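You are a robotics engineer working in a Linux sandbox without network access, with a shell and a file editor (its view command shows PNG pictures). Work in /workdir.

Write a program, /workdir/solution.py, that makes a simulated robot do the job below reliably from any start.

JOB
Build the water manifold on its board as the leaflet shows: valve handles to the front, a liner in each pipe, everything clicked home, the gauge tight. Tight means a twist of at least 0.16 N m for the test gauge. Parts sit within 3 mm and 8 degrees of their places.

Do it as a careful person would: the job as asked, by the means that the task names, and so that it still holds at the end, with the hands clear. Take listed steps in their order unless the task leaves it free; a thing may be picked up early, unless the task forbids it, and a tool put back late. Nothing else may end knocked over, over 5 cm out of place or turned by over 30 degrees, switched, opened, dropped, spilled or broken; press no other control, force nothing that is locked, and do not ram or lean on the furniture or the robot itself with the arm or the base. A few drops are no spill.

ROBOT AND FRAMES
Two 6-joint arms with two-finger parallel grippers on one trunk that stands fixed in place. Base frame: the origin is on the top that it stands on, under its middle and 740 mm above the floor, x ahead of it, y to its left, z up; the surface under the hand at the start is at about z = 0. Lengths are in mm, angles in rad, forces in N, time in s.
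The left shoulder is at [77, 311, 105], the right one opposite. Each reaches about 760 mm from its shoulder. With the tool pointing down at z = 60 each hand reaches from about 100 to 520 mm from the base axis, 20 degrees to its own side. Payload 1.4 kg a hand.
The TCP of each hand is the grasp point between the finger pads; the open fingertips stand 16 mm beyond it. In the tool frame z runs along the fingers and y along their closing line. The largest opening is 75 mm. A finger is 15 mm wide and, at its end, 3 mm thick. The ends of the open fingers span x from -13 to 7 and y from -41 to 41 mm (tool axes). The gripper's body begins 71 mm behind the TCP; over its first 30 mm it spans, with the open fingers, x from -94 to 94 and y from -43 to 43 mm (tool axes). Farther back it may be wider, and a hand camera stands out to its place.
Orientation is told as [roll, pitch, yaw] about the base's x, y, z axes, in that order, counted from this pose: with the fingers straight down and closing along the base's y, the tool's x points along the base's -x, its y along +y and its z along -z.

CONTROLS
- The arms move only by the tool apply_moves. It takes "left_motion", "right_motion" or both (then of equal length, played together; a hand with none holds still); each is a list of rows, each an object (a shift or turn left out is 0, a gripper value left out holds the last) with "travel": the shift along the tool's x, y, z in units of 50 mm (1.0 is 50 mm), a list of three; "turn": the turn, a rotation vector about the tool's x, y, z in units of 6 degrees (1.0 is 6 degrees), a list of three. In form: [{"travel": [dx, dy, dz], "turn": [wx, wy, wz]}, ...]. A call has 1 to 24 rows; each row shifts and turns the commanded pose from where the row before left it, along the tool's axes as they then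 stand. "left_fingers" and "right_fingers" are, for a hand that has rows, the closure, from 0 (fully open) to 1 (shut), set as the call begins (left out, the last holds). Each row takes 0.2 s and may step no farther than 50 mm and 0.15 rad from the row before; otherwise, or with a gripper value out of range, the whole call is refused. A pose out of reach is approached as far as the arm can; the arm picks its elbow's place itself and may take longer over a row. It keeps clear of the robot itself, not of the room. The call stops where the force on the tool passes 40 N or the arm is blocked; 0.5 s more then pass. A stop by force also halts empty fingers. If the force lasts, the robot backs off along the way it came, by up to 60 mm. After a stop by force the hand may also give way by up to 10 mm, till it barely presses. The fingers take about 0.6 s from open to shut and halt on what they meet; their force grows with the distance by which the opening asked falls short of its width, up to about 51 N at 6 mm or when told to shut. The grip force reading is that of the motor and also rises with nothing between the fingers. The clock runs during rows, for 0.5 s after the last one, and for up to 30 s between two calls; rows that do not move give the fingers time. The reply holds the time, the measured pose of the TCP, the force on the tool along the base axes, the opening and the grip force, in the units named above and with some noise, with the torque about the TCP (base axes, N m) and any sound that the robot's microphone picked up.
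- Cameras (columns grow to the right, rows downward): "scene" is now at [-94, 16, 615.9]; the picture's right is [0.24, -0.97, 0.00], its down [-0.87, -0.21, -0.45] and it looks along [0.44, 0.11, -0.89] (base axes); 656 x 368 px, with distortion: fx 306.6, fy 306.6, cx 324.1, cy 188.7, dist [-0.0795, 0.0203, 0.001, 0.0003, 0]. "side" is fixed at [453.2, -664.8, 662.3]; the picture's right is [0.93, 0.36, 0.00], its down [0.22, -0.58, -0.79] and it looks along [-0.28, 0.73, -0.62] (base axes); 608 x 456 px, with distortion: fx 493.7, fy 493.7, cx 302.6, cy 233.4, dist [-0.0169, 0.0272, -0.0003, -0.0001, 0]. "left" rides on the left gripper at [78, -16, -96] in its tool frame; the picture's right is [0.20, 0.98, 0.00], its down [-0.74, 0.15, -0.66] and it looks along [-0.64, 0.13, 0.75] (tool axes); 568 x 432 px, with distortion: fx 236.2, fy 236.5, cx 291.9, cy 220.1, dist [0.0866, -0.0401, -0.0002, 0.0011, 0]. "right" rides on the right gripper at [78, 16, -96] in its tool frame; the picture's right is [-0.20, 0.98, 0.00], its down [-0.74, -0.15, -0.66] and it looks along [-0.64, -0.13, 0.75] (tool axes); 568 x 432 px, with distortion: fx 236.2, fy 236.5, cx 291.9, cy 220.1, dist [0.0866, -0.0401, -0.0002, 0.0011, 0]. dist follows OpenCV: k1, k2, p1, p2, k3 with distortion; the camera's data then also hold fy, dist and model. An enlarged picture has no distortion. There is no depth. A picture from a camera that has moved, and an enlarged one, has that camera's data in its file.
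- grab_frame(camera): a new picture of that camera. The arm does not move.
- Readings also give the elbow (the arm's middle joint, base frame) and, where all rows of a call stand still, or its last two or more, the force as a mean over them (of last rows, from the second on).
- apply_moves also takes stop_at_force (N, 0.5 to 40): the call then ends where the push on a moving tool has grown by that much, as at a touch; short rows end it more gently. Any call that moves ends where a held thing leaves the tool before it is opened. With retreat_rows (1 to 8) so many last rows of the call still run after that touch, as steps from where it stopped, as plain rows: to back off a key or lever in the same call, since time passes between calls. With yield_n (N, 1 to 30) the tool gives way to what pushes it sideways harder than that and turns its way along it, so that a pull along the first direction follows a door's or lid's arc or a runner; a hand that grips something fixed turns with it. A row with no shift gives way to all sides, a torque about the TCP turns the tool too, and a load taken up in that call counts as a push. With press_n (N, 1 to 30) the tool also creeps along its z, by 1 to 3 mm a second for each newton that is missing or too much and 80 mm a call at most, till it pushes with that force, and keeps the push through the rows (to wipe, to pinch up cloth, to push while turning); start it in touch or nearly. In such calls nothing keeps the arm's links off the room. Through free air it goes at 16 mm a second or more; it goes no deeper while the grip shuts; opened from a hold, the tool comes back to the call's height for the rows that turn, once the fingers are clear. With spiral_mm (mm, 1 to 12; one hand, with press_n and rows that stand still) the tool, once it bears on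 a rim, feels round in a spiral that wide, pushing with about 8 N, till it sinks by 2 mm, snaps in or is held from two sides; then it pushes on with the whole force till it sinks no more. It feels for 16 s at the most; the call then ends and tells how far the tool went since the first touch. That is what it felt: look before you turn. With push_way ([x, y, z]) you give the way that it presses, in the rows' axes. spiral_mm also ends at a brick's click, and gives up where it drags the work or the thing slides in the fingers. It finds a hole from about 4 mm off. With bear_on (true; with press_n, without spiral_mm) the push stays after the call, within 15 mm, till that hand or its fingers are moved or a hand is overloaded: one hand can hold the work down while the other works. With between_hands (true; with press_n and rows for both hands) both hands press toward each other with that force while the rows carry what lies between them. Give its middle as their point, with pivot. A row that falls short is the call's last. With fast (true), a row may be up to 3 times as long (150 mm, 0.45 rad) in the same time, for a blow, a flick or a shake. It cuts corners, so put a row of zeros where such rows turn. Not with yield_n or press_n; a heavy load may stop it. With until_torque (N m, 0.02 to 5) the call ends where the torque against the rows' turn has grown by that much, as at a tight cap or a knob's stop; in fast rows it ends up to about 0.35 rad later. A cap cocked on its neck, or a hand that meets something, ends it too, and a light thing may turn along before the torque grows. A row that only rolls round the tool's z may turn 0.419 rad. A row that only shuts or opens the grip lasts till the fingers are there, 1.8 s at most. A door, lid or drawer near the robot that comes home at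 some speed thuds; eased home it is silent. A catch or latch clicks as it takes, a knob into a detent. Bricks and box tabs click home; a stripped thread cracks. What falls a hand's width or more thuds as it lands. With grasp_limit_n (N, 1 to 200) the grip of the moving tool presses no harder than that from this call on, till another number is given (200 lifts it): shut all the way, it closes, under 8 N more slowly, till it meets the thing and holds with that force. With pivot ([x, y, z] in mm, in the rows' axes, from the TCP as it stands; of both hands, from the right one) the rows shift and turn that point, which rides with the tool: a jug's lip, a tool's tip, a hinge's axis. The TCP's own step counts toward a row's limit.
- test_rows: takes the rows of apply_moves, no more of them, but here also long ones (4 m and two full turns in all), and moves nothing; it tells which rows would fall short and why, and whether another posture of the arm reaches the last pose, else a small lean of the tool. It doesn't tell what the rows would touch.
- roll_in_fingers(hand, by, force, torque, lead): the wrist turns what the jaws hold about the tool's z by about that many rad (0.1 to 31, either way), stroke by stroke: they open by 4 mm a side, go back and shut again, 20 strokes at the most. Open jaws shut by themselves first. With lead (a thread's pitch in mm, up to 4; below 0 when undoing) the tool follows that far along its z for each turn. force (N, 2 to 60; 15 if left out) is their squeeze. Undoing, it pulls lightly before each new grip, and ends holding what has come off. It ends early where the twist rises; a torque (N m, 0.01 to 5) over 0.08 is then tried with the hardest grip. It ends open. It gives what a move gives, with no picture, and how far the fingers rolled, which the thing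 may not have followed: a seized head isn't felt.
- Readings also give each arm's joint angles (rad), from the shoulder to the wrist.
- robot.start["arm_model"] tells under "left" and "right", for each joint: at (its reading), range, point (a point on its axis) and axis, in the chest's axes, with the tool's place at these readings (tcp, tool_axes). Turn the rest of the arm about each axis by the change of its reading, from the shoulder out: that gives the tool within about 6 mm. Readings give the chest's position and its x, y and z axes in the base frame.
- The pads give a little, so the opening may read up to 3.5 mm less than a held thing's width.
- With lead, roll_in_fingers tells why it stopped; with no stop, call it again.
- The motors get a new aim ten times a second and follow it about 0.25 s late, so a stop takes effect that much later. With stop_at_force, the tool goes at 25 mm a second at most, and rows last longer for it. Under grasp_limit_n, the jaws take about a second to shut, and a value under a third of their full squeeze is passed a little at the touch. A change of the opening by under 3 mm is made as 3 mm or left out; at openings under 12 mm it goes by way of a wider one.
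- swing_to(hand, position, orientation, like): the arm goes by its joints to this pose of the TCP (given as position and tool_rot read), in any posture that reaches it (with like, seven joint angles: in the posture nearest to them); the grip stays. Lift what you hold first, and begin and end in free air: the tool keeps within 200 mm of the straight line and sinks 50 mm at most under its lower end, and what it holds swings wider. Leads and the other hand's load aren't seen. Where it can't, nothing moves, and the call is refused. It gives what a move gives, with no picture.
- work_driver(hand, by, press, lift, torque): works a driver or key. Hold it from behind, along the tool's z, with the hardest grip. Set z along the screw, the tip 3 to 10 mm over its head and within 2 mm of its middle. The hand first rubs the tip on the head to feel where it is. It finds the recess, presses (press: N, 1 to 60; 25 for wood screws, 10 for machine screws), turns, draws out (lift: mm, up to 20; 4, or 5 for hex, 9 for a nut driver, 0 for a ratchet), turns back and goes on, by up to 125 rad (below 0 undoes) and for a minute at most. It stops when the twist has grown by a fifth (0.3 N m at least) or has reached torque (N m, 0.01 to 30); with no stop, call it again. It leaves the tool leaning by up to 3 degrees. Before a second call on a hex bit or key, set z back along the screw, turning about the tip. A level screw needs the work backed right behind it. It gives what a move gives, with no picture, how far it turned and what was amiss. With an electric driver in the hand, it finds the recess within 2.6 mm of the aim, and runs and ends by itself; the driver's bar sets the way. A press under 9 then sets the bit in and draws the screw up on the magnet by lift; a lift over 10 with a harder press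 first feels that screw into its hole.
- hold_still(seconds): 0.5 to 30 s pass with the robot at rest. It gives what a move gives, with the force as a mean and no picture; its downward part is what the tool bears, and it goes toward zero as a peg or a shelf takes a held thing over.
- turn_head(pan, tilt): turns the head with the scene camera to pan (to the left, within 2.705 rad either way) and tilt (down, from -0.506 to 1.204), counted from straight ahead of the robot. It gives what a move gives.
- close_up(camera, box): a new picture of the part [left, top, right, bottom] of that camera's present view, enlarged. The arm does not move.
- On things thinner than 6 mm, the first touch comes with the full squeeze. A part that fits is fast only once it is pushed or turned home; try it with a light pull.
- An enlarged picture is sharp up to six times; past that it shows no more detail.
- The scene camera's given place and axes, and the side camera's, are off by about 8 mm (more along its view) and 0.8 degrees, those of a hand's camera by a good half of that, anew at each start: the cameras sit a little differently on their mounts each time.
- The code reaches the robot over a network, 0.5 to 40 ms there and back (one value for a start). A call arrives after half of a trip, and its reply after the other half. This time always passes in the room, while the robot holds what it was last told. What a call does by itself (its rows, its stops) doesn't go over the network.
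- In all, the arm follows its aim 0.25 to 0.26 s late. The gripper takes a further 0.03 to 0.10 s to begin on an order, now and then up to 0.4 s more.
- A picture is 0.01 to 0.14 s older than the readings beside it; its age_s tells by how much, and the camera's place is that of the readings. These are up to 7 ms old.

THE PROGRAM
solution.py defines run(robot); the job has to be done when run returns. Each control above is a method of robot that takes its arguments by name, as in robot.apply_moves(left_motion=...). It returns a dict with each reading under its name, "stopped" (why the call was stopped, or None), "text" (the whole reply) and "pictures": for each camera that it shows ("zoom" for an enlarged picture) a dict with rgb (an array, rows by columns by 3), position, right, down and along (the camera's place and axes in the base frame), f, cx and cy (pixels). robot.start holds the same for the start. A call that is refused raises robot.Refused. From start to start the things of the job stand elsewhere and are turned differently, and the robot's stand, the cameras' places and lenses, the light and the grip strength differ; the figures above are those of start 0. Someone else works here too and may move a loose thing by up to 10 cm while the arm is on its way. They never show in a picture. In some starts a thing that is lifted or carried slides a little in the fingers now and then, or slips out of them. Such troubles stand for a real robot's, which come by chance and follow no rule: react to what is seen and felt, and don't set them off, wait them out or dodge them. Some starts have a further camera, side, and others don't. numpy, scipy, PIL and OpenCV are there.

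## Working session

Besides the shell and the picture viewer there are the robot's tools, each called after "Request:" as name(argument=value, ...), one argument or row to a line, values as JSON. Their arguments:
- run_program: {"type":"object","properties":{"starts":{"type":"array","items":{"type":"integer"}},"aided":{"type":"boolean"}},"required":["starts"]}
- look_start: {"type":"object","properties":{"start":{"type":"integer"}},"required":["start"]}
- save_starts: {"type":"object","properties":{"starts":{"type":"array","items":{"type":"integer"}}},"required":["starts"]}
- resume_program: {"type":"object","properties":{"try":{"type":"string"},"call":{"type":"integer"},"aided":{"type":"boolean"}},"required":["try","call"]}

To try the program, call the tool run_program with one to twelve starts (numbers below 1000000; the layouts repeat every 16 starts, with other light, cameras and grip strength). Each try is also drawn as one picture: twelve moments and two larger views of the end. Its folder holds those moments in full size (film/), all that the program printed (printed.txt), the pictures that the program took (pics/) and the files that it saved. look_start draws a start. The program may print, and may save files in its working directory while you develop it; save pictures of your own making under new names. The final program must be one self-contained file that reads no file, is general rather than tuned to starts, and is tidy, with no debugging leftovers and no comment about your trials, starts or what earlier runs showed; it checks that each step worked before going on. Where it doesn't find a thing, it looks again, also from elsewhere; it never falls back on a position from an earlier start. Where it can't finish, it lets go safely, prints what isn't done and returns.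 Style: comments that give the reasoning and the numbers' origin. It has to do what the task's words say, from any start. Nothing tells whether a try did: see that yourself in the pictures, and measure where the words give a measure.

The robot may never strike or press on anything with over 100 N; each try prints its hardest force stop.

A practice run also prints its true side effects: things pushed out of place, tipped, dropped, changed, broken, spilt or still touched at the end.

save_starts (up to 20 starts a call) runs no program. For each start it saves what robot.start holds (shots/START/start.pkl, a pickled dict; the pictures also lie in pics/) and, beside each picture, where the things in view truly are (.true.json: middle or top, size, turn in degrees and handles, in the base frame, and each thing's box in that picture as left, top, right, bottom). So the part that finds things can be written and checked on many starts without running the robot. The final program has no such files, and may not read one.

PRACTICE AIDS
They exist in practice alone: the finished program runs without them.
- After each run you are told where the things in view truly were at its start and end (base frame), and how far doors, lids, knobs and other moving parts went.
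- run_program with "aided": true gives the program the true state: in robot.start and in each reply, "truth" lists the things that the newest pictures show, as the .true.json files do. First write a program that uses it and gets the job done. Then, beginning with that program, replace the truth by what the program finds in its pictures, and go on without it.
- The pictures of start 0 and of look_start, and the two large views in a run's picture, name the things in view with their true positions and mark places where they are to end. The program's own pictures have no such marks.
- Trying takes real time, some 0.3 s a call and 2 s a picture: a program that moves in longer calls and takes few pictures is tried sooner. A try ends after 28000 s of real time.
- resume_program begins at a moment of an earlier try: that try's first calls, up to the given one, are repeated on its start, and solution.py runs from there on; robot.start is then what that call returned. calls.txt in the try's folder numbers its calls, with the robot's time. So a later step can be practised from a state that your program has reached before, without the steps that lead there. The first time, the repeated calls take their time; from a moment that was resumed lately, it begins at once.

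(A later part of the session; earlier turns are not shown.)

```bash
cd /workdir; cat src/e_room.py src/f_rig.py
```

```text
# ---------------------------------------------------------------------------------------------
# Keeping clear of things
# ---------------------------------------------------------------------------------------------

# Postures: raised above everything (at any turn of the shoulder); leaning out to the back, where the
# arm hides next to nothing; and held out ahead, which frees the view of what the parked arm does hide.
RAISED = np.array([-0.1, 1.3, 0.9, np.pi / 2, 0.0])
PARKED = np.array([-2.25, 0.6, 0.7, 0.55, np.pi / 2, 0.0])
AHEAD = np.array([0.0, 0.3, 0.9, 1.4, np.pi / 2, 0.0])


class Room:
    """The height of all that stands on the table, as one arm has to keep clear of it."""
    CELL = 2.0
    CORNER = np.array([-560.0, -1000.0])
    WIDENINGS = np.array([0, 2, 4, 6, 10, 14, 20, 28])
    LOOSE_TOP = 66.0    # of the tallest loose thing, which someone may have put anywhere

    def __init__(self, world, hand, without=()):
        self.world, self.hand = world, hand
        frames = world.frames()
        solids = [carry(frames[name][0], solid.corners) for name, thing in world.things.items()
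                  if name in frames and name not in without and thing.parent not in (hand, *without[1:]) for solid in thing.shape.solids]
        for arm in SIDE:
            poses = links(arm, world.true_posture(arm))
            solids += [carry(poses[link], shape.corners()) for link, shape in world.body[arm]
                       if link == 0 or arm not in (hand, *without)]
        # The head's mast with its foot, and the other shoulder, with the room that the robot keeps round them.
        solids += [56 * circle(12) + [0, 0, 70], np.array([(x, y, 900.0) for x in (-220, 30) for y in (-42, 42)]),
                   60 * circle(12) + arm_base(hand)[:3, 3] * [1, -1, 0] + 220 * UP]
        heights = np.zeros((1000, 600), np.float32)
        for corners in sorted(solids, key=lambda c: c[:, 2].max()):
            outline = cv2.convexHull(np.int32((corners[:, :2] - self.CORNER) / self.CELL * 16))
            cv2.fillConvexPoly(heights, outline, float(corners[:, 2].max()), shift=4)
        # Beyond the job's own area there is the wall ahead, and higher furniture to the sides.
        x, y = (self.CORNER[i] + self.CELL * np.arange(n) for i, n in enumerate(heights.shape[::-1]))
        aside = abs(y - frames['board'][0][1, 3]) > 590
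        heights[aside] = np.maximum(heights[aside], 230)
        heights[:, x > 600] = 900
        layers = [heights]
        for more in np.diff(self.WIDENINGS):
            size = int(2 * more / self.CELL) + 1
            layers.append(cv2.dilate(layers[-1], cv2.getStructuringElement(cv2.MORPH_ELLIPSE, (size, size))))
        self.heights = np.stack(layers, -1).reshape(-1, len(layers))

    def cells(self, points):
        cell = np.clip(np.rint((points[..., :2] - self.CORNER) / self.CELL).astype(int), 0, [599, 999])
        return cell[..., 1] * 600 + cell[..., 0]

    def tops(self, points):
        return self.heights[self.cells(points), 0]

    def gaps(self, points, floor=0.0):
        """How far points are from anything, up to the last widening; below 0 inside it."""
        cell = self.cells(points)
        gaps = np.full(cell.shape, float(self.WIDENINGS[-1]))
        near = points[..., 2] < self.heights[cell, -1] + self.WIDENINGS[-1]
        gaps[near] = np.minimum(points[near][:, 2:] - self.heights[cell[near]], self.WIDENINGS + 1).max(-1)
        return np.minimum(gaps, points[..., 2] - floor)

    def clearance(self, q, opening, load=None, floor=0.0):
        """For each true posture, the least gap at the fingertips and that at all the rest.

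        The load is a held shape with its pose in the tool; it counts with the fingertips.
        """
        poses = links(self.hand, q)
        fingers = np.vstack([self.world.things[f'{self.hand} finger {sign}'].shape.skin(9)
                             + [0, sign * opening / 2, 0] for sign in (-1, 1)])
        tips = fingers[fingers[:, 2] > -16]
        if load:
            tips = np.vstack([tips, carry(load[1], load[0].skin(12))])
        rest = [carry(poses[6], fingers[fingers[:, 2] <= -16])]
        rest += [carry(poses[link], shape.skin(16 if link == 6 else 26))
                 for link, shape in self.world.body[self.hand] if link > 2]
        tips, rest = carry(poses[6], tips), np.concatenate(rest, 1)
        gaps = self.gaps(rest, floor).min(1)
        # The hand against its own upper arm, taken as a rod of 45 mm radius.
        own = carry(inverse(poses[1]), np.concatenate([tips[:, ::3], rest[:, ::3]], 1))
        own[..., 2] -= np.clip(own[..., 2], 0, 264)
        gaps = np.minimum(gaps, length(own).min(1) - 45)
        for link, shape in self.world.body[self.hand][:2]:
            points = carry(poses[link], shape.skin(26))
            away = length(points[..., :2] - arm_base(self.hand)[:2, 3]) > 95
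            gaps = np.minimum(gaps, self.gaps(points).min(1, where=away, initial=99))
        return self.gaps(tips, floor).min(1), gaps

    def route(self, start, goal, opening, load=None):
        """Postures that lead from start to goal in straight joint moves, or None.

        A moving arm strays by a centimetre or so, hence 18 mm of room, less only near the ends.
        """
        def gap(q):
            return np.minimum(*self.clearance(q, opening, load, self.LOOSE_TOP))

        ends = np.array([start, goal])
        end_points, end_gaps = tool_pose(self.hand, ends)[:, :3, 3], gap(ends)

        def free(a, b):
            q = np.linspace(a, b, int(abs(b - a).max() / 0.025) + 2)
            from_ends = length(tool_pose(self.hand, q)[:, None, :3, 3] - end_points)
            return np.all(gap(q) >= np.minimum(18, (end_gaps - 2.5 + 0.2 * from_ends).min(1)))

        if free(start, goal):
            return [goal]
        random = self.world.random
        for stray in (0.15, 0.3, 0.6, 0.3, 0.6):
            # Leaning the upper arm back and opening the elbow and the wrist all raise the hand.
            nodes = start + np.clip(random.uniform(-0.5, 1.5, (60, 1)), 0, 1) * (goal - start)
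            nodes += stray * (random.normal(size=(60, 6)) * 0.6 - np.array([0, 1, 0.5, 0.7, 0, 0]) * random.uniform(0, 2, (60, 1)))
            nodes[:3] = [np.r_[yaw, RAISED] for yaw in (*ends[:, 0], -1.9)]
            nodes = np.vstack([ends, nodes[(joint_room(nodes) > 0.05) & (abs(nodes[:, 4] - np.pi / 2) < 1.3) & (gap(nodes) >= 20)]])
            costs = length((nodes[:, None] - nodes) * [1, 1, 1, 0.6, 0.5, 0.3]) + 0.05
            checked = set()
            for _ in range(80):
                before = dijkstra(costs, indices=1, return_predecessors=True)[1]
                if before[0] < 0:
                    break
                path = [0]
                while path[-1] != 1:
                    path.append(before[path[-1]])
                for leg in zip(path, path[1:]):
                    if leg not in checked and not free(*nodes[list(leg)]):
                        costs[leg] = costs[leg[::-1]] = 0
                        break
                    checked.add(leg)
                else:
                    return list(nodes[path[1:]])
        return None



# ---------------------------------------------------------------------------------------------
# Driving the arms and the cameras
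# ---------------------------------------------------------------------------------------------

class Rig:
    """The robot's controls, in terms of joint postures, kept in step with the world."""
    FRICTION = 0.0045   # rad by which a joint stays behind its aim, measured in slow sweeps

    def __init__(self, robot):
        self.robot, self.world = robot, World()
        self.reply = robot.start
        self.world.note(robot.start)
        self.aim = dict(self.world.q)                       # the posture each arm is told to have
        self.sag = {hand: np.zeros(6) for hand in SIDE}     # how far it stays from that, beyond friction
        self.weight = dict.fromkeys(SIDE, 0.0)              # of what it carries
        self.stopped = set()                                # the arms whose aim is only roughly known
        self.snaps = 0                                      # how often a part was heard to go home
        self.popped = False                                 # whether one was heard to come loose again
        # Most of each first picture is the grey table, which gives the camera's white balance.
        # The lower part of a hand's picture shows the gripper.
        self.table_colour = {camera: np.median(picture['rgb'][:260 if camera in SIDE else None].reshape(-1, 3), 0)
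                             for camera, picture in robot.start['pictures'].items()}
        self.lenses = {camera: Lens(picture) for camera, picture in robot.start['pictures'].items()}

    def call(self, control, **arguments):
        reply = getattr(self.robot, control)(**arguments)
        if 'left_position' in reply:
            self.reply = reply
            self.world.note(reply)
            heard = ' '.join(line for line in reply['text'].splitlines() if line.startswith('heard'))
            self.snaps += 'snap' in heard or 'click' in heard
            self.popped |= 'pop' in heard
            for name, thing in self.world.things.items():
                if thing.slot and thing.parent in SIDE and (
                        self.world.opening[thing.parent] < 6 or 'left the tool' in (reply['stopped'] or '')):
                    self.lose_aim(thing.parent)
                    self.weight[thing.parent], thing.parent = 0.0, None
                    raise Slip(f'the {name} slipped out of the fingers')
        return reply

    def lose_aim(self, hand):
        """After a stop, the arm is aimed at about where it is."""
        self.aim[hand], self.sag[hand] = self.world.q[hand], np.zeros(6)
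        self.stopped.add(hand)

    def find_aim(self, hand):
        """Rows count from the aim, so it has to be known exactly: a swing to the present pose sets it."""
        self.stopped.discard(hand)
        q, reply = self.world.q[hand], self.reply
        self.call('swing_to', hand=hand, position=list(reply[hand + '_position']),
                  orientation=list(reply[hand + '_tool_rot']), like=list(reply[hand + '_joint angles']))
        self.aim[hand], self.sag[hand] = q, np.zeros(6)

    def play(self, hand, postures, opening=None, **options):
        """Sends these postures as rows, split where a step is too long. Tells whether all ran."""
        if opening is not None:
            options[hand + '_fingers'] = float(np.clip(1 - opening / 75, 0, 1))
        rows, aims, last = [], [], self.aim[hand]
        for q in np.clip(postures, JOINT_LOW, JOINT_HIGH):
            step = as_six(inverse(tool_pose(hand, last)) @ tool_pose(hand, q))
            parts = int(max(length(step[:3]) / 46, length(step[3:]) / 0.142)) + 1
            for aim in np.linspace(last, q, parts + 1)[1:]:
                step = as_six(inverse(tool_pose(hand, last)) @ tool_pose(hand, aim))
                rows.append({'travel': (step[:3] / 50).tolist(), 'turn': (step[3:] / (6 * DEG)).tolist()})
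                aims.append(aim)
                last = aim
        for first in range(0, len(rows), 24):
            reply = self.call('apply_moves', **{hand + '_motion': rows[first:first + 24]}, **options)
            self.aim[hand] = aims[first:first + 24][-1]
            if reply['stopped']:
                self.lose_aim(hand)
                return False
            if 'out of reach' in reply['text']:
                self.stopped.add(hand)
        return True

    def leg(self, hand, a, b, pace):
        """Rows for a straight joint move that eases in and out, at most `pace` mm a row."""
        poses = tool_pose(hand, np.linspace(a, b, 12))
        steps = np.array([as_six(step) for step in inverse(poses[:-1]) @ poses[1:]])
        rate = 11 * max(length(steps[:, :3]).max() / pace, length(steps[:, 3:]).max() / 0.14)
        speeds = np.r_[0.4, np.ones(max(0, int(np.ceil(rate - 0.8)))), 0.4]
        return list(a + np.outer(np.cumsum(speeds) / speeds.sum(), b - a))

    def glide(self, hand, postures, pace=44, opening=None):
        rows, last = [], self.aim[hand]
        for q in postures:
            rows += self.leg(hand, last, q, pace)
            last = q
        return self.play(hand, rows + [last], opening)

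    def lead(self, hand, q, push=0.0):
        """The aim that holds a posture, with the load, and with a push straight down."""
        return q + self.sag[hand] + give(hand, self.world.true_posture(hand, q), (self.weight[hand] - push) * UP)

    def travel(self, hand, goal, opening=None, load=None):
        """Goes round all obstacles to a true posture."""
        world = self.world
        if hand in self.stopped:
            self.find_aim(hand)
        route = Room(world, hand).route(world.true_posture(hand), goal, opening or world.opening[hand], load)
        if route is None:
            raise Trouble(f'the {hand} arm has no free way')
        self.sag[hand] = np.clip(self.sag[hand], -0.015, 0.015)
        aims = [self.lead(hand, world.read_for(hand, q)) for q in route]
        if not self.glide(hand, aims, 32 if load else 44, None if load else opening):
            raise Trouble(f'the {hand} arm was stopped on its way')

    def park(self, hand, stance=PARKED):
        if abs(self.aim[hand] - stance).max() > 0.1:
            if 'board' in self.world.frames():
                self.travel(hand, self.world.true_posture(hand, stance))
            else:
                self.glide(hand, [np.r_[yaw, RAISED] for yaw in (self.aim[hand][0], -1.9)] + [PARKED])

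    def reach(self, hand, poses):
        true = posture(hand, poses)
        if np.isnan(true).any():
            raise Trouble(f'the {hand} arm does not reach there')
        return true

    def postures(self, hand, poses):
        """The readings at which the tool truly has these poses."""
        return self.world.read_for(hand, self.reach(hand, poses))

    def follow(self, hand, poses, push=0.0):
        """Takes the tool through true poses, each joint aimed ahead by its friction. Returns their lag."""
        path = self.postures(hand, poses)
        ways = path - np.vstack([self.world.q[hand]] * 3 + [path])[:-3]
        if not self.play(hand, self.lead(hand, path, push) + self.FRICTION * np.clip(ways / 0.004, -1, 1)):
            raise Trouble(f'the {hand} arm was stopped')
        return path[-1] - self.world.q[hand]

    def steer(self, hand, pose, pace=15, free=True):
        """Moves the tool in a straight line. In free air, what it misses by is learned as sag."""
        before, start = self.world.q[hand], self.world.pose(hand)
        step = as_six(inverse(start) @ pose)
        n = int(max(length(step[:3]) / pace, length(step[3:]) / 0.1)) + 1
        shares = np.r_[np.arange(1, n), n - 0.3, n] / n if n > 1 else [1.0]
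        lag = self.follow(hand, np.array([start @ nudge(step * share) for share in shares]))
        if free:
            self.sag[hand] += np.where(abs(self.world.q[hand] - before) > 0.005, 0.7, 0.3) * lag

    def servo(self, hand, pose, within, points=np.zeros((1, 3)), pace=15):
        """Steers until these points of the tool are so near their places sideways, and nearly so in height."""
        for _ in range(5):
            self.steer(hand, pose, pace)
            miss = carry(self.world.pose(hand), points) - carry(pose, points)
            if length(miss[:, :2]).max() < within and abs(miss[:, 2]).max() < 1 + within:
                break
        return miss

    def set_fingers(self, hand, opening, squeeze=200):
        self.play(hand, [self.aim[hand]], opening, grasp_limit_n=squeeze)
        return self.world.opening[hand]

    def press(self, hand, pose, snaps):
        """Pushes down toward a pose in steps of 5 N till more snaps than so many are heard, and eases off."""
        q, push = self.postures(hand, pose), 0
        # The robot itself stops at a reading of 40 N, so the last steps are smaller.
        while self.snaps <= snaps and push < 60 and length(self.reply[hand + '_force']) < 38.5:
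            step = 5 if length(self.reply[hand + '_force']) < 32 else 2
            push += step
            if not self.play(hand, [self.lead(hand, q, push - step / 2), self.lead(hand, q, push)]):
                return
        self.play(hand, [self.lead(hand, q, rest) for rest in np.linspace(push, 1.5, 5)[1:]])

    def view(self, camera, picture=None):
        """A new picture, or the given one, ready for matching."""
        picture = picture or self.call('grab_frame', camera=camera)['pictures'][camera]
        self.world.age()
        if camera == 'scene':
            axes, _, back = np.linalg.svd(np.array([picture['right'], picture['down'], picture['along']], float).T)
            self.world.head = shift(*picture['position'])
            self.world.head[:3, :3] = axes @ back
        return View(camera, picture, self.table_colour[camera])

    def box(self, camera, points):
        """The part of a camera's view in which these points lie."""
        lens = self.lenses[camera]
        pixels = lens.pixels(carry(inverse(self.world.pose(camera + ' camera')), points))
        low, high = np.clip(pixels.min(0), 0, lens.size), np.clip(pixels.max(0), 0, lens.size)
        half = lens.size / 2 * np.clip(((high - low) / lens.size).max(), 1 / 6, 1)
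        middle = np.clip((low + high) / 2, half, lens.size - half)
        return np.r_[middle - half, middle + half].tolist()

    def enlarged(self, camera, box):
        reply = self.call('close_up', camera=camera, box=box)
        self.world.age()
        return View(camera, reply['pictures']['zoom'], self.table_colour[camera])
```

```bash
cd /workdir; cat src/g_find.py
```

```text
# ---------------------------------------------------------------------------------------------
# Finding things
# ---------------------------------------------------------------------------------------------

def kind_of(name):
    return name.split()[-1]


def grid(region, step):
    """Points on the table in a region (x0, x1, y0, y1)."""
    x, y = np.meshgrid(np.arange(*region[:2], step), np.arange(*region[2:], step))
    return np.c_[x.ravel(), y.ravel(), np.zeros(x.size)]


def around(point, reach):
    return point[0] - reach, point[0] + reach, point[1] - reach, point[1] + reach


RACKS = ('pipe rack', 'liner rack', 'holder')


class Finder:
    # Grid step and headings to try. The fixtures face the robot; loose things may lie anyhow.
    GRIDS = {
        'board': (8, np.arange(-20, 21, 2.5)), 'leaflet': (9, np.arange(-36, 37, 3)),
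        'rack': (5, np.arange(-20, 21, 4)), 'bar': (6, np.arange(-180, 180, 3)),
        'clamp': (3, np.arange(0, 180, 10)), 'valve': (3, np.arange(0, 360, 60)),
        'gauge': (3, [0]), 'cap': (2.5, [0]), 'pipe': (2.5, [0]), 'liner': (2, [0]),
    }
    # For a part that may have fallen: the step in heading, the tilts, and the turns about its own axis.
    TILTS = (0, 25, 50, 70, 90, 110, 135, 165, 180)
    FALLS = {
        'bar': (4, (0, 90), (0, 180)), 'clamp': (15, (0, 25, 90, 165), (0, 90)), 'valve': (20, TILTS, (0, 90, 180, 270)),
        'gauge': (24, TILTS, (0,)), 'cap': (24, TILTS, (0,)), 'pipe': (10, TILTS[:6], (0,)), 'liner': (24, TILTS, (0,)),
    }
    LOOSE = ['bar', 'first clamp', 'second clamp'] + [f'{c} {kind}' for kind in ('valve', 'cap') for c in OUTLETS]

    def __init__(self, rig):
        self.rig, self.world = rig, rig.world
        shapes = {'board': board_shape(), 'leaflet': leaflet_shape(), 'bar': bar_shape(),
                  'pipe rack': rack_shape('wood', 20, 24), 'liner rack': rack_shape('brown', 17, 14),
                  'gauge': gauge_shape(), 'holder': holder_shape(),
                  'first clamp': clamp_shape(), 'second clamp': clamp_shape()}
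        for colour in OUTLETS:
            shapes.update({colour + ' valve': valve_shape(colour), colour + ' pipe': pipe_shape(colour),
                           colour + ' liner': liner_shape(), colour + ' cap': cap_shape(colour)})
        for name, shape in shapes.items():
            self.world.add(name, shape)
        self.boxes = self.first_seen = None     # the head camera's tiles, and what they showed in the survey
        self.astray = set()     # the parts that may lie anyhow
        self.stands = {name: [(parent, seat)] for name, parent, seat in steps()}    # what they may have dropped into
        self.empty = {name: [] for name in self.stands}     # where a close look did not find them

    def known(self, name):
        return self.world.things[name].parent is not None

    def free_spot(self, name, pose, parent=None):
        """Whether a thing could be at this pose without being inside another than its parent."""
        world, frames = self.world, self.world.frames()
        middle = carry(pose, world.things[name].shape.middle()[None])
        for other, shape, at, _ in world.screens(frames):
            point = carry(inverse(at), middle)[0]
            if other not in (name, parent) and any(np.all(s.planes[:, :3] @ point + s.planes[:, 3] < 0) for s in shape.solids):
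                return False
        return True

    def turn_to_handle(self, view, name, frames):
        """The turn about a valve's axis after which its handle meets most of its colour."""
        pose, camera = frames[name][0], frames[view.camera + ' camera'][0]
        *body, ring = self.world.things[name].shape.solids[:4]
        turns = spin(2, np.arange(0, 360, 3) * DEG)
        # Points toward the outer face; the inner one mirrors the brass.
        handle = np.array([(HANDLE_X - 1, y, z) for y in range(-7, 8, 2) for z in range(26, 60, 4)])
        points = carry(turns, handle).reshape(-1, 3)
        eye = (inverse(pose) @ camera)[:3, 3]
        # The ring and the leaflet may have the same colour; what is before them tells nothing either.
        beyond = 3 * points - 2 * eye
        blind = np.any([ring.hides(eye, beyond, 1)] + [solid.hides(eye, points, 0) for solid in body], 0)
        for other, shape, at, grow in self.world.screens(frames, view.camera):
            if other != name:
                ends = beyond if other == 'leaflet' else points
                blind |= shape.hides((inverse(at) @ camera)[:3, 3], carry(inverse(at) @ pose, ends), grow)
        pixels = view.pixels(carry(inverse(camera) @ pose, points))
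        tint = view.look_up(view.colour_maps(1), list(COLOURS).index(name.split()[0]), pixels)
        scores = ((tint - 0.4) * ~blind).reshape(len(turns), -1).sum(1)
        return turns[sum(np.roll(scores, k) for k in range(-2, 3)).argmax()]

    def try_pose(self, name, view, parent, pose, spread):
        self.world.put(name, parent, pose, spread)
        if parent in SIDE:
            self.loosen(name, 3)
        return self.world.fit(view, [name])

    def choose(self, name, guesses, least=0.0, edges=0.0):
        """Fits each guess (view, parent, pose, spread) and keeps the best, if it has this merit and share of edges."""
        world, thing = self.world, self.world.things[name]
        best = None
        for view, parent, pose, spread in guesses:
            match = self.try_pose(name, view, parent, pose, spread)
            if kind_of(name) == 'valve' and parent == 'table' and match.good(name):
                turn = self.turn_to_handle(view, name, world.frames(match.state))
                pose = pose @ spin(2, match.state[thing.slot][5]) @ turn
                match = self.try_pose(name, view, parent, pose, (*spread[:5], 0.06))
            there = (match.good(name) or (parent in SIDE and match.sound(name))) and match.edges[name] > edges
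            if there and match.merit(name) > least and self.free_spot(name, world.frames(match.state)[name][0], parent):
                best, least = (match, parent, pose), match.merit(name)
        thing.parent = None
        if best:
            thing.parent, thing.pose = best[1:]
            world.accept(best[0])
        return bool(best)

    def candidates(self, name, views, places, turns, count):
        """The views and poses that score best for a thing."""
        self.world.things[name].parent = None
        found = [(score, view, pose) for view in views
                 for score, pose in self.world.scan(view, self.world.things[name].shape, places, turns,
                                                    self.GRIDS[kind_of(name)][0], count + 1)
                 if self.free_spot(name, pose)]
        found.sort(key=lambda entry: -entry[0])
        return [(view, pose) for score, view, pose in found[:count] if score > 0.75 * found[0][0]]

    def search(self, name, views, region):
        """Looks for a thing that stands upright somewhere in a region of the table."""
        step, yaws = self.GRIDS[kind_of(name)]
        places = grid(region, step) + GAUGE_REST * (name == 'gauge') * UP
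        # The place is left wide open, so that it does not pull on the camera's errors.
        spread = (4 * step, 4 * step, 0.1, 0.002, 0.002, (yaws[1] - yaws[0]) * DEG if len(yaws) > 1 else 0)
        return self.choose(name, [(view, 'table', pose, spread) for view, pose
                                  in self.candidates(name, views, places, spin(2, np.array(yaws) * DEG), 4)])

    def search_fallen(self, name, views, region, least, empty=()):
        """Looks for a part that lies anyhow on anything low, or has dropped into its rack or its seat."""
        world, shape = self.world, self.world.things[name].shape
        pace, tilts, rolls = self.FALLS[kind_of(name)]
        turns = []
        for tilt in tilts:
            n = int(360 / pace * (np.sin(tilt * DEG) if shape.is_round else 1)) + 1
            turns += [spin(2, np.arange(n) * 2 * np.pi / n) @ spin(1, tilt * DEG) @ spin(2, roll * DEG) for roll in rolls]
        places = grid(region, self.GRIDS[kind_of(name)][0])
        places[:, 2] = Room(world, 'left', [name, *SIDE]).tops(places)
        keep = (places[:, 2] < 60) & np.all([length(places[:, :2] - place) > 30 for place in empty], 0)
        frames, camera = world.frames(), views[0].camera
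        for other, screen, at, _ in world.screens(frames, camera):
            if other in ('leaflet', *SIDE):
                keep &= ~screen.hides((inverse(at) @ frames[camera + ' camera'][0])[:3, 3], carry(inverse(at), places + 15 * UP), -5)
        spread = (7, 7, 7, 0.05 if name == 'bar' else 0.2, 0.2, 0.2 * (len(rolls) > 1))
        guesses = [(view, 'table', pose, spread) for view, pose
                   in self.candidates(name, views, places[keep], shape.grounded(np.concatenate(turns)), 10)]
        spread = (0.7, 0.7, 3, 0.02, 0.02, 0.3 * (kind_of(name) == 'valve'))
        guesses += [(view, parent, pose, spread) for parent, pose in self.stands[name] for view in views
                    if parent in frames and all(length((frames[parent][0] @ pose)[:2, 3] - place) > 15 for place in empty)]
        return self.choose(name, guesses, least)

    def inspect(self, view, name, place):
        """Makes out how a part lies near a place: in a hand's whole view, then in an enlarged picture."""
        world = self.world
        self.astray.add(name)
        if self.search_fallen(name, [view], around(place, 130), 1.2):
            middle = carry(world.pose(name), world.things[name].shape.middle()[None])[0]
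            if self.search_fallen(name, [self.close_up(view.camera, name, 18)], around(middle, 24), 1.4):
                if world.things[name].parent == 'table':
                    # One picture gives its distance poorly, but it has to touch what it lies on.
                    points = carry(world.pose(name), world.things[name].shape.skin(5))
                    tops = Room(world, 'left', [name, *SIDE]).tops(points)
                    lowest = np.argmin(points[:, 2] - tops)
                    if abs(points[lowest, 2] - tops[lowest]) < 6:
                        world.observe_height(name, points[lowest], tops[lowest])
                return True
        self.empty[name].append(place[:2])
        return False

    def share_in(self, view, name, frames):
        camera = frames[view.camera + ' camera'][0]
        return view.shows(carry(inverse(camera) @ frames[name][0], self.world.skin(name))).mean()

    def in_sight(self, view, wanted=None):
        """The wanted thing, and those known that a view shows large enough to be told from chance edges."""
        world, frames = self.world, self.world.frames()
        eye = frames[view.camera + ' camera'][0][:3, 3]
        return [name for name, thing in world.things.items() if name == wanted or (
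                name in frames and thing.slot and thing.parent not in SIDE and name not in ('leaflet', 'holder')
                and self.share_in(view, name, frames) > 0.1
                and view.focal[0] * np.ptp(thing.shape.corners(), axis=0).max()
                > 28 * length(carry(frames[name][0], thing.shape.middle()[None])[0] - eye))]

    def settle(self, view, names, again=True):
        """Fixes the camera by these things together. Returns those that are where they were thought."""
        dropped = []
        for _ in range(3):
            if not names:
                break
            match = self.world.fit(view, names)
            sound = [name for name in names if match.sound(name)]
            amiss = [name for name in names if name not in sound and match.shown[name] > 0.12]
            if sound and not amiss:
                if match.strain > 7:
                    break
                self.world.accept(match)
                # With the camera fixed, things that stand a little off are easier to find.
                return sound + self.settle(view, dropped * again, False)
            names, dropped = sound, dropped + amiss
        return []

    def fit_fingers(self, view):
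        """The fingers, which always show, tell how the camera sits on the hand."""
        names = [f'{view.camera} finger {sign}' for sign in (-1, 1)]
        match = self.world.fit(view, names)
        if all(match.good(name) for name in names):
            self.world.accept(match)

    def find_board(self):
        for pan in (None, 0.0, 0.6, -0.6):
            if pan is not None:
                self.rig.call('turn_head', pan=pan, tilt=0.95)
            if self.search('board', [self.rig.view('scene')], (120, 460, -450, 450)):
                return
        raise Trouble('the board is not to be seen')

    def table_area(self):
        middle = self.world.pose('board')[1, 3]
        return 20, 590, middle - 580, middle + 580

    def fill_racks(self, tiles):
        """Finds each colour's pipe. The liners are all alike, and are looked at as they are taken."""
        spread = (0.6, 0.6, 0.3, 0.012, 0.012, 0)     # they have play in their holes
        for colour, hole in zip(OUTLETS, RACK_HOLES):
            self.world.put(colour + ' liner', 'liner rack', shift(0, hole, LINER_REST), spread)
        frames = self.world.frames()
        view = max(tiles, key=lambda tile: self.share_in(tile, 'pipe rack', frames))
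        for colour in sorted(OUTLETS, key='white'.__eq__):
            holes = [shift(0, hole, PIPE_REST) for hole in RACK_HOLES]
            self.choose(colour + ' pipe', [(view, 'pipe rack', pose, spread) for pose in holes
                                           if self.free_spot(colour + ' pipe', frames['pipe rack'][0] @ pose)])

    def outlooks(self):
        """The head camera's view and enlarged tiles of the job's area, with the arms parked and then elsewhere."""
        rig, middle = self.rig, self.world.pose('board')[1, 3]
        tile = np.array([(x, y, z) for x in (-130, 130) for y in (-200, 200) for z in (0, 60)], float)
        for stance in (PARKED, AHEAD):
            for hand in SIDE:
                rig.park(hand, stance)
            whole = rig.view('scene')
            self.settle(whole, ['board'])
            self.boxes = self.boxes or [rig.box('scene', tile + [x, middle + y, 0]) for y in (0, 360, -360) for x in (170, 390)]
            tiles = [rig.enlarged('scene', box) for box in self.boxes]
            for view in tiles[:2]:
                self.settle(view, ['board'])
            yield whole, tiles

    def survey(self):
        """Finds everything with the head camera."""
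        world = self.world
        for hand in SIDE:
            self.fit_fingers(self.rig.view(hand, self.rig.robot.start['pictures'][hand]))
            self.rig.park(hand)
        self.find_board()
        middle = world.pose('board')[1, 3]
        self.rig.call('turn_head', pan=float(np.arctan2(middle, 400)), tilt=0.95)
        large = {'leaflet': (330, 560, middle - 200, middle + 200), 'bar': (100, 520, middle - 250, middle + 250)}
        missing = [*large, 'pipe rack', 'liner rack', 'gauge'] + self.LOOSE[1:]
        for whole, tiles in self.outlooks():
            self.first_seen = self.first_seen or [tile.rgb for tile in tiles]
            missing = [name for name in missing
                       if not self.search(name, [whole] if name in large else tiles, large.get(name, self.table_area()))]
            if self.known('pipe rack') and self.known('liner rack') and not all(self.known(c + ' pipe') for c in OUTLETS):
                self.fill_racks(tiles)
            if not missing:
                break
        for hand in SIDE:
            self.rig.park(hand)
        if self.known('gauge'):
            # The holder, which the gauge all but hides, takes over its place and the doubt about it.
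            gauge, holder = world.things['gauge'], world.things['holder']
            holder.parent, holder.pose = 'table', gauge.pose @ shift(z=-GAUGE_REST)
            holder.slot, gauge.slot = gauge.slot, holder.slot
            world.put('gauge', 'holder', shift(z=GAUGE_REST), (0.6, 0.6, 0.3, 0.005, 0.005, 0))
        for name, thing in world.things.items():
            if thing.parent == 'table' and name != 'board':
                # From so far off, the models' errors alone misplace a thing by some millimetres.
                world.doubt(thing.slot, (2, 2, 0, 0, 0, 0.005))
            elif thing.parent in RACKS:
                self.stands[name].append((thing.parent, thing.pose))

    def look_again(self, name):
        """Looks for a lost part with the head camera, first among what has changed since the survey."""
        self.astray.add(name)
        for whole, tiles in self.outlooks():
            changes = [tile.changed_since(earlier) for tile, earlier in zip(tiles, self.first_seen)]
            if any(self.search_fallen(name, views, self.table_area(), 1.2, self.empty[name])
                   for views in ([[whole]] if name == 'bar' else [changes, tiles])):
                break
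        for hand in SIDE:
            self.rig.park(hand)

    def spot(self, hand, name):
        """Takes a close look at a part before it is picked up, and at what stands next to it."""
        world, rack = self.world, self.world.things[name].parent
        view, place = self.rig.view(hand), carry(world.pose(name), world.things[name].shape.middle()[None])[0]
        loose = [other for other in self.in_sight(view, name)
                 if other in self.LOOSE and world.things[other].parent == 'table' and other not in self.astray]
        for other in loose:
            world.doubt(world.things[other].slot, (1, 1, 0, 0, 0, 0.1 * (kind_of(other) == 'valve')))
        sound = self.settle(view, self.in_sight(view, name))
        if rack in RACKS and name not in sound:
            world.doubt(world.things[rack].slot, (3, 6, 0, 0, 0, 0.02))
            sound += self.settle(view, [other for other in self.in_sight(view, name) if rack in (other, world.things[other].parent)])
        for other in loose:
            was = world.pose(other)
            # A neighbour matters only where the fingers could meet it, and may be too hidden to be found.
            if other == name or (other not in sound and length(was[:3, 3] - place) < 110 and world.fit(view, [other]).shown[other] > 0.5):
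                if not any(self.search(other, [view], around(was[:2, 3], reach)) for reach in (25, 130)) and other != name:
                    world.put(other, 'table', was, (3, 3, 0, 0, 0, 0.1))
        if name not in self.astray and (self.known(name) if name in loose else name in sound):
            return True
        return self.inspect(view, name, place)

    def loosen(self, name, by):
        """A held part may shift and swivel in the plane of the fingers, hardly across it."""
        world, thing = self.world, self.world.things[name]
        # A liner hangs by its thin flange, which lets it rock every way.
        turns = (0.04, 0.06, 0.04) if kind_of(name) == 'liner' else (0.004, 0.03, 0.004)
        pads = shift(GRIPS[kind_of(name)].pad[0], 0, GRIPS[kind_of(name)].pad[1])
        moves = twist_map(inverse(thing.pose) @ pads) * [1, 0.15, 1, *turns] * by
        world.cover[thing.slot, thing.slot] += moves @ moves.T
        world.doubt(thing.slot, (0, 0, 0, 0, 0, 0.03 * by * (kind_of(name) == 'valve')))

    def shake(self, name):
        """Valves and pipes have a degree or so of play in their seats, and lean anew when touched."""
        if kind_of(name) in ('valve', 'pipe'):
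            play = 0.012 if kind_of(name) == 'pipe' else 0.005
            self.world.doubt(self.world.things[name].slot, (0, 0, 0, play, play, 0))

    def held(self, view, name):
        """Finds a part in the fingers, where it may have slid and swivelled. Tells whether it was seen."""
        world, thing, hand = self.world, self.world.things[name], view.camera
        self.loosen(name, 0.7)
        match = world.fit(view, [name])
        if match.sound(name) and match.edges[name] > 0.72 and match.strain < 3.5:
            world.accept(match)
            return True
        kept = world.state.copy(), world.cover.copy(), thing.pose
        tool, point = world.pose(hand), np.array(GRIPS[kind_of(name)].point, float)
        was = inverse(tool) @ world.pose(name)
        x, z = np.meshgrid(np.arange(-24, 17, 2.0), np.arange(-12, 33, 2.0))
        places = carry(tool, np.c_[x.ravel(), 0 * x.ravel() + carry(was, point[None])[0, 1], z.ravel()])
        turns = tool @ spin(1, np.arange(-48, 49, 4) * DEG) @ was
        turns[:, :3, 3] = -turns[:, :3, :3] @ point
        poses = [was] + [inverse(tool) @ pose for _, pose in world.scan(view, thing.shape, places, turns, 2, 3)]
        # Another pose has to fit clearly better than the one that is known.
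        least = np.array([match.merit(name), match.edges[name]]) + 0.1 if match.sound(name) else (0, 0)
        if self.choose(name, [(view, hand, pose, np.zeros(6)) for pose in poses], *least):
            return True
        (world.state, world.cover, thing.pose), thing.parent = kept, hand
        if match.sound(name):
            world.accept(match)
        return match.sound(name)

    def close_up(self, camera, name, margin, below=0):
        """An enlarged picture of a thing, with a margin round it and so much more of what is under it."""
        corners = carry(self.world.pose(name), self.world.things[name].shape.corners())
        box = margin * np.array([(x, y, z) for x in (-1, 1) for y in (-1, 1) for z in (-1 - below / margin, 1)])
        return self.rig.enlarged(camera, self.rig.box(camera, (corners[:, None] + box).reshape(-1, 3)))

    def sight(self, hand, name, close):
        """Looks at a held part together with the things under it. Tells whether both were seen."""
        view = self.close_up(hand, name, 8, 22) if close else self.rig.view(hand)
        return all([self.settle(view, self.in_sight(view)), self.held(view, name)])

    def cross_check(self, name):
        """A hand's camera judges distance poorly; the head's sees a held part from another side."""
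        self.world.doubt(self.world.slots['scene camera'], (1.5, 1.5, 1.5, 0.002, 0.002, 0.002))
        view = self.close_up('scene', name, 8, 60)
        if self.settle(view, self.in_sight(view)):
            self.loosen(name, 0.4)
            self.settle(view, [name])
```

```bash
cd /workdir; cat src/h_plan.py
```

```text
# ---------------------------------------------------------------------------------------------
# Choosing the hand and the grasp
# ---------------------------------------------------------------------------------------------

Grip = namedtuple('Grip', 'width point pad headings alike depth push tilt')
# A move takes a part to a seat on its parent. Of the part's tilt in the fingers, a share is made up for.
Move = namedtuple('Move', 'cost hand grasp width parent seat share', defaults=[1.0])
HEADINGS = np.arange(0, 360, 15)
PITCHES = np.arange(-20, 61, 5)
ALL_PITCHES = np.arange(-180, 180, 5)

# For each kind of part: its width in the fingers; a point of it, and the point of the pads (x, z)
# that goes there; the headings from which it can be taken; the turns that leave it looking the same;
# how deep it goes into its seat; the hardest push that it may need; and the tilt at which it still enters.
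GRIPS = {
    'bar': Grip(26, (0, -4, 15.5), (0, 3), (90, 270), (0,), CRADLE_TOP - CRADLE_FLOOR, 10, 0.01),
    'clamp': Grip(24, (0, 0, 10), (0.5, 9), (0, 180), (0, 180), PIN_TOP - CRADLE_TOP, 35, 0.02),
    'gauge': Grip(50, (0, 0, 38), (0, 0), HEADINGS, HEADINGS, 10.5, 5, 0.02),
    'valve': Grip(26, (0, 0, 55), (-1, 0), (330, 345, 0, 15, 30), (0,), 20, 35, 0.02),
    'pipe': Grip(15.6, (0, 0, 70), (-1, 0), HEADINGS, HEADINGS, 21, 35, 0.03),
    'liner': Grip(15.2, (0, 0, 18.9), (1.5, 10.5), HEADINGS, HEADINGS, 18.1, 0, 0.14),
    'cap': Grip(25, (0, 0, 20), (-1, 3), HEADINGS, HEADINGS, 22, 35, 0.03),
    'hump': Grip(0, (0, 0, 17), (1, 15), HEADINGS, (0,), 12, 35, 0),    # of a clamp, under the shut fingers
}
# Further grips, with the fingertips, for parts that have fallen over: width, point, pad and headings.
RIGHTING_GRIPS = {
    'bar': [(15.4, (0, STUB_Y['blue'], 43), (0, 10.5), (0, 180))],
    'clamp': [(24, (0, 0, 6), (0, 10.5), (0, 180)), (59.6, (0, 0, 7), (0, 10), (90, 270))],
    'gauge': [(50, (0, 0, 31), (0, 8), HEADINGS)],
    'valve': [(26, (0, 0, z), (0, 8), (0, 180)) for z in (12, 52)] + [(38, (-6, 0, 50), (0, 9), (75, 90, 105, 255, 270, 285))],
    'pipe': [(15.6, (0, 0, z), (1, 10.5), HEADINGS) for z in (42, 66)],
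    'liner': [(11.7, (0, 0, 8), (0, 10.5), HEADINGS)],
    'cap': [(25, (0, 0, 15), (0, 8), HEADINGS)],
}
SPARE = 14      # how much wider than a part the fingers go down round it
HOVER = 28      # how high over its seat's mouth a part arrives
DETOUR = 4      # the cost of setting a part down on its way


def grasps(grip, pitches=PITCHES):
    """The tool's pose in the part's frame, for each pitch and heading."""
    return (shift(*grip.point) @ spin(2, HEADINGS * DEG) @ spin(1, np.pi - pitches[:, None] * DEG)
            @ shift(-grip.pad[0], 0, -grip.pad[1]))


def only(headings):
    """The cost that rules out all other headings."""
    return np.where(np.isin(HEADINGS, headings), 0, np.inf)


def tilt_in_fingers(held, grasp):
    """The turn about a held part's foot that would bring it back to the tilt of the planned grasp."""
    return as_six(inverse(held) @ inverse(grasp)) * [0, 0, 0, 1, 1, 0]


class Planner:
    def __init__(self, world):
        self.world = world
        self.failed = []    # part, hand and tool pose of the grasps that came to nothing

    def rises(self, name, pose, tools):
        """How far over its grasp the hand looks at a part, and how far it lifts it."""
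        heights = carry(pose, self.world.things[name].shape.corners())[:, 2]
        look = max(Room.LOOSE_TOP, heights.max()) + 31 - tools[..., 2, 3]     # the fingertips stay 15 mm over it
        return look, (100 if kind_of(name) == 'pipe' else 80) - heights.min()

    def raised(self, hand, tools, rise):
        """Tool poses so much higher, leaning outward where the wrist would else be at its stop."""
        poses = shift(z=rise) @ tools
        wrist = self.world.read_for(hand, np.nan_to_num(posture(hand, poses), nan=1.0))[..., 3]
        out = poses[..., :2, 3] - arm_base(hand)[:2, 3]
        yaw = np.arctan2(out[..., 1], out[..., 0])
        turn = spin(2, yaw) @ spin(1, -np.clip(wrist + 0.16 - JOINT_HIGH[3], 0, 0.25)) @ spin(2, -yaw)
        poses[..., :3, :3] = (turn @ poses)[..., :3, :3]
        return poses

    def rate(self, room, tools, stops, opening, push=0.0, spare=1.0):
        """The cost of each tool pose, by the joints' room and the gaps round the hand.

        Each stop is a rise over the pose and the floor that the hand has to clear there.
        """
        hand, costs = room.hand, np.zeros(tools.shape[:-2])
        for i, (rise, floor) in enumerate(stops):
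            true = posture(hand, self.raised(hand, tools, rise) if floor else shift(z=rise) @ tools)
            live = np.isfinite(costs) & (joint_room(true) > -0.1)
            costs[~live] = np.inf
            if not live.any():
                break
            true = true[live]
            read = self.world.read_for(hand, true)
            slack = joint_room(read) - 0.035 * spare
            if push and i == 0:
                slack = np.minimum(slack, joint_room(read + give(hand, read, -push * UP)) + 0.03 * (1 - spare))
            tips, rest = room.clearance(true, opening, None, floor)
            gap = np.minimum(tips - 2 * spare, rest - 4 * spare)
            cost = 0.5 * np.exp(-np.maximum(slack, 0) / 0.04) + 1.5 * np.exp(-np.maximum(gap, 0) / 4)
            cost += abs(true[:, 4:] - [np.pi / 2, 0]) @ [0.2, 0.05]
            costs[live] += np.where((slack > 0) & (gap > 0), cost, np.inf)
        return costs

    def taking(self, room, name, pose, grip, pitches=PITCHES):
        tools = pose @ grasps(grip, pitches)
        look, lift = self.rises(name, pose, tools)
        costs = self.rate(room, tools, [(3, 0), (25, 0), (look, Room.LOOSE_TOP), (lift, Room.LOOSE_TOP)], grip.width + SPARE)
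        if kind_of(name) == 'valve':    # its turn shows best with the handle toward the camera
            costs += 0.6 * np.sin(HEADINGS * DEG) ** 2
        # The open fingers go straight down past the part, so their closing line has to be about level.
        slant = abs(tools[..., 2, 1])
        return costs + only(grip.headings) + np.where(slant < 0.35, 10 * slant ** 2, np.inf)

    def seating(self, room, name, tools, spare=1.0):
        grip = GRIPS[kind_of(name)]
        stops = [(11 if kind_of(name) == 'liner' else 4, 0), (grip.depth + 8, 0), (grip.depth + HOVER, 1)]
        # A pitched hand pushes with its weak wrist, and its camera sees the seat from the side.
        pitch = 180 - lean(tools) / DEG
        costs = self.rate(room, tools, stops, grip.width + 10, grip.push, spare) + (pitch / 25) ** 2
        if kind_of(name) == 'gauge' and spare == 1:     # the hand has to turn it upright there
            costs += np.select([pitch < 3, pitch < 16], [0, 3], np.inf)
        return costs

    def best(self, hand, name, taking, leaving, parent, seat, turns):
        """The cheapest grasp that serves at both ends, with the part left in any of these turns."""
        grip = GRIPS[kind_of(name)]
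        total = np.array([taking + np.roll(leaving, -list(HEADINGS).index(turn), 1) for turn in turns])
        turn, pitch, heading_ = np.unravel_index(total.argmin(), total.shape)
        return Move(total.min(), hand, grasps(grip)[pitch, heading_], grip.width, parent, seat @ spin(2, turns[turn] * DEG))

    def resting_places(self, room, hands):
        """A few places on the table with free room round them, the best for these arms first."""
        places = grid((120, 400, -500, 500), 10)
        free = room.gaps(places[:, None] + np.vstack([20 * circle(6), 40 * circle(12)]) + 10 * UP, -30).min(1)
        reach = np.array([length(places[:, :2] - arm_base(hand)[:2, 3]) for hand in hands])
        costs = np.where((free > 0) & (reach.min(0) > 215), abs(reach.max(0) - 300) - 4 * free, np.inf)
        for _ in range(5):
            place = places[costs.argmin()]
            if np.isfinite(costs.min()):
                yield shift(*place)
            costs[length(places - place) < 50] = np.inf

    def relays(self, rooms, name, taking, seating, parent, seat):
        """Moves to a place on the table from which the part can be taken to its seat."""
        grip = GRIPS[kind_of(name)]
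        for place in self.resting_places(rooms['left'], SIDE):
            # The part will not stand quite where it was meant to, so the way on must allow for that.
            there = {hand: [self.taking(rooms[hand], name, place @ shift(*aside), grip._replace(headings=HEADINGS))
                            for aside in 7 * circle(3)] for hand in SIDE}
            there = {hand: np.max(costs, 0) for hand, costs in there.items()}
            for turn in HEADINGS[::2] if len(grip.alike) < 3 else (0,):
                onward = min(self.best(hand, name, np.roll(there[hand], -list(HEADINGS).index(turn), 1) + only(grip.headings),
                                       seating[hand], parent, seat, grip.alike).cost for hand in SIDE)
                for hand in SIDE:
                    move = self.best(hand, name, taking[hand], there[hand], 'table', place,
                                     (turn,) if len(grip.alike) < 3 else grip.alike)
                    yield move._replace(cost=move.cost + onward + DETOUR)

    def rightings(self, rooms, name, bias):
        """Moves that take a fallen part as nearly from its top end as the table lets the hand."""
        main = GRIPS[kind_of(name)]
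        for grip in [main] + [Grip(*spare, *main[4:]) for spare in RIGHTING_GRIPS[kind_of(name)]]:
            choice = grasps(grip, ALL_PITCHES)
            for hand in SIDE:
                costs = self.taking(rooms[hand], name, self.world.pose(name), grip, ALL_PITCHES)
                costs += bias(hand, choice) + abs(ALL_PITCHES[:, None]) / 6
                yield Move(costs.min(), hand, choice.reshape(-1, 4, 4)[costs.argmin()], grip.width, 'table', None)

    def looks(self, rooms, name):
        """Moves that only bring a hand over a part."""
        pose = self.world.pose(name)
        tools = shift(*carry(pose, self.world.things[name].shape.middle()[None])[0]) @ grasps(GRIPS['hump'])
        for hand in SIDE:
            costs = self.rate(rooms[hand], tools, [(self.rises(name, pose, tools)[0], Room.LOOSE_TOP)], 40) + abs(PITCHES[:, None]) / 30
            yield Move(costs.min(), hand, inverse(pose) @ tools.reshape(-1, 4, 4)[costs.argmin()], 40 - SPARE, 'table', None)

    def plan(self, name, parent, seat, at_work, arrived):
        """The next move of a part: to its seat, or else to a place from which it can be taken there."""
        world, grip, pose = self.world, GRIPS[kind_of(name)], self.world.pose(name)
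        rooms = {hand: Room(world, hand, [name, *SIDE]) for hand in SIDE}

        def bias(hand, choice):
            """Changing arms takes time; a hand over the part keeps its turn unless another is much better."""
            def unlike(tool):
                return np.minimum(3 - np.sum((pose @ choice)[..., :3, :3] * tool[:3, :3], (2, 3)), 1)

            shunned = sum(0.5 + 3 * (unlike(tool) < 0.15) for *whose, tool in self.failed if whose == [name, hand])
            return shunned + (arrived * unlike(world.pose(hand)) if hand == at_work else 0.8 + arrived)

        def cheapest():
            return min(moves, key=lambda move: move.cost)

        taking = {hand: self.taking(rooms[hand], name, pose, grip) + bias(hand, grasps(grip)) for hand in SIDE}
        seating = {hand: self.seating(rooms[hand], name, world.pose(parent) @ seat @ grasps(grip)) for hand in SIDE}
        moves = [self.best(hand, name, taking[hand], seating[hand], parent, seat, grip.alike) for hand in SIDE]
        if world.things[name].parent != parent:
            if cheapest().cost > DETOUR + 3 and any(np.isfinite(costs).any() for costs in taking.values()):
                moves += self.relays(rooms, name, taking, seating, parent, seat)
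            if cheapest().cost == np.inf:
                # From afar a part's pose may be misjudged, so the hand first goes to look.
                moves += self.rightings(rooms, name, bias) if arrived else self.looks(rooms, name)
        if cheapest().cost == np.inf:
            raise Trouble(f'no grasp takes the {name} to its place')
        return cheapest()

    def pushing(self, name):
        """The hand, and its pose against a clamp, that pushes the clamp home."""
        tools = self.world.pose(name) @ grasps(GRIPS['hump'])
        costs = {hand: self.seating(Room(self.world, hand, [name, *SIDE]), 'hump', tools) for hand in SIDE}
        hand = min(SIDE, key=lambda hand: costs[hand].min())
        if not np.isfinite(costs[hand].min()):
            raise Trouble(f'no hand gets at the {name}')
        return hand, grasps(GRIPS['hump']).reshape(-1, 4, 4)[costs[hand].argmin()]

    def setting_down(self, room, tools, move, spare=0.3):
        return self.rate(room, tools, [(3, 0), (25, 0), (85, Room.LOOSE_TOP)], move.width + 12, 0, spare)

    def aim(self, name, move, turns):
        """Fits a move to the way that the part now lies in the fingers. None if the arm cannot follow it."""
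        world, grip = self.world, GRIPS[kind_of(name)]
        room, tool = Room(world, move.hand, [name, *SIDE]), world.pose(move.hand)
        held = inverse(tool) @ world.pose(name)
        tilt, shares = tilt_in_fingers(held, move.grasp), np.linspace(1, 0, 5)
        seats = move.seat @ spin(2, np.array(turns) * DEG)
        tools = world.pose(move.parent) @ seats[:, None] @ inverse(np.array([held @ nudge(tilt * (1 - share)) for share in shares]))
        if move.parent == 'table':
            costs = self.setting_down(room, tools, move)
        else:
            costs = self.seating(room, name, tools, 0.3)
        left = (1 - shares) * length(tilt) / grip.tilt
        costs += np.where(left <= 1, 3 * left ** 2, np.inf) + 0.3 * (np.array(turns) > 0)[:, None]
        turn, share = np.unravel_index(costs.argmin(), costs.shape)
        return move._replace(seat=seats[turn], share=shares[share]) if np.isfinite(costs.min()) else None

    def rest(self, name, move):
        """A move that sets the held part on the table, as upright as the hand can, to be taken anew."""
        world, shape = self.world, self.world.things[name].shape
        room, held = Room(world, move.hand, [name, *SIDE]), inverse(world.pose(move.hand)) @ world.pose(name)
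        turns = spin(2, HEADINGS * DEG) @ spin(1, np.pi - np.arange(-70, 71, 2.5)[:, None] * DEG) @ held
        places = [*self.resting_places(room, [move.hand]), shift(*carry(world.pose(name), shape.middle()[None])[0, :2])]
        seats = (np.array(places)[:, None, None] @ shape.grounded(turns)).reshape(-1, 4, 4)
        seats = seats[room.gaps(carry(seats, shape.skin(16)) + 6 * UP).min(1) > 4]
        tools = seats @ inverse(held)
        costs = self.setting_down(room, tools, move, 1) + lean(seats) / (3 * DEG) + ((180 - lean(tools) / DEG) / 50) ** 2
        # Should it tip over, its top end had best not point away from the arm, which cannot lean inward.
        costs += 3 * np.maximum(0, np.sum(seats[:, :3, 2] * unit(seats[:, :3, 3] - arm_base(move.hand)[:3, 3]) * [1, 1, 0], 1))
        if not np.isfinite(costs).any():
            raise Trouble(f'there is nowhere to set the {name} down')
        return move._replace(parent='table', seat=seats[costs.argmin()], share=1.0)
```

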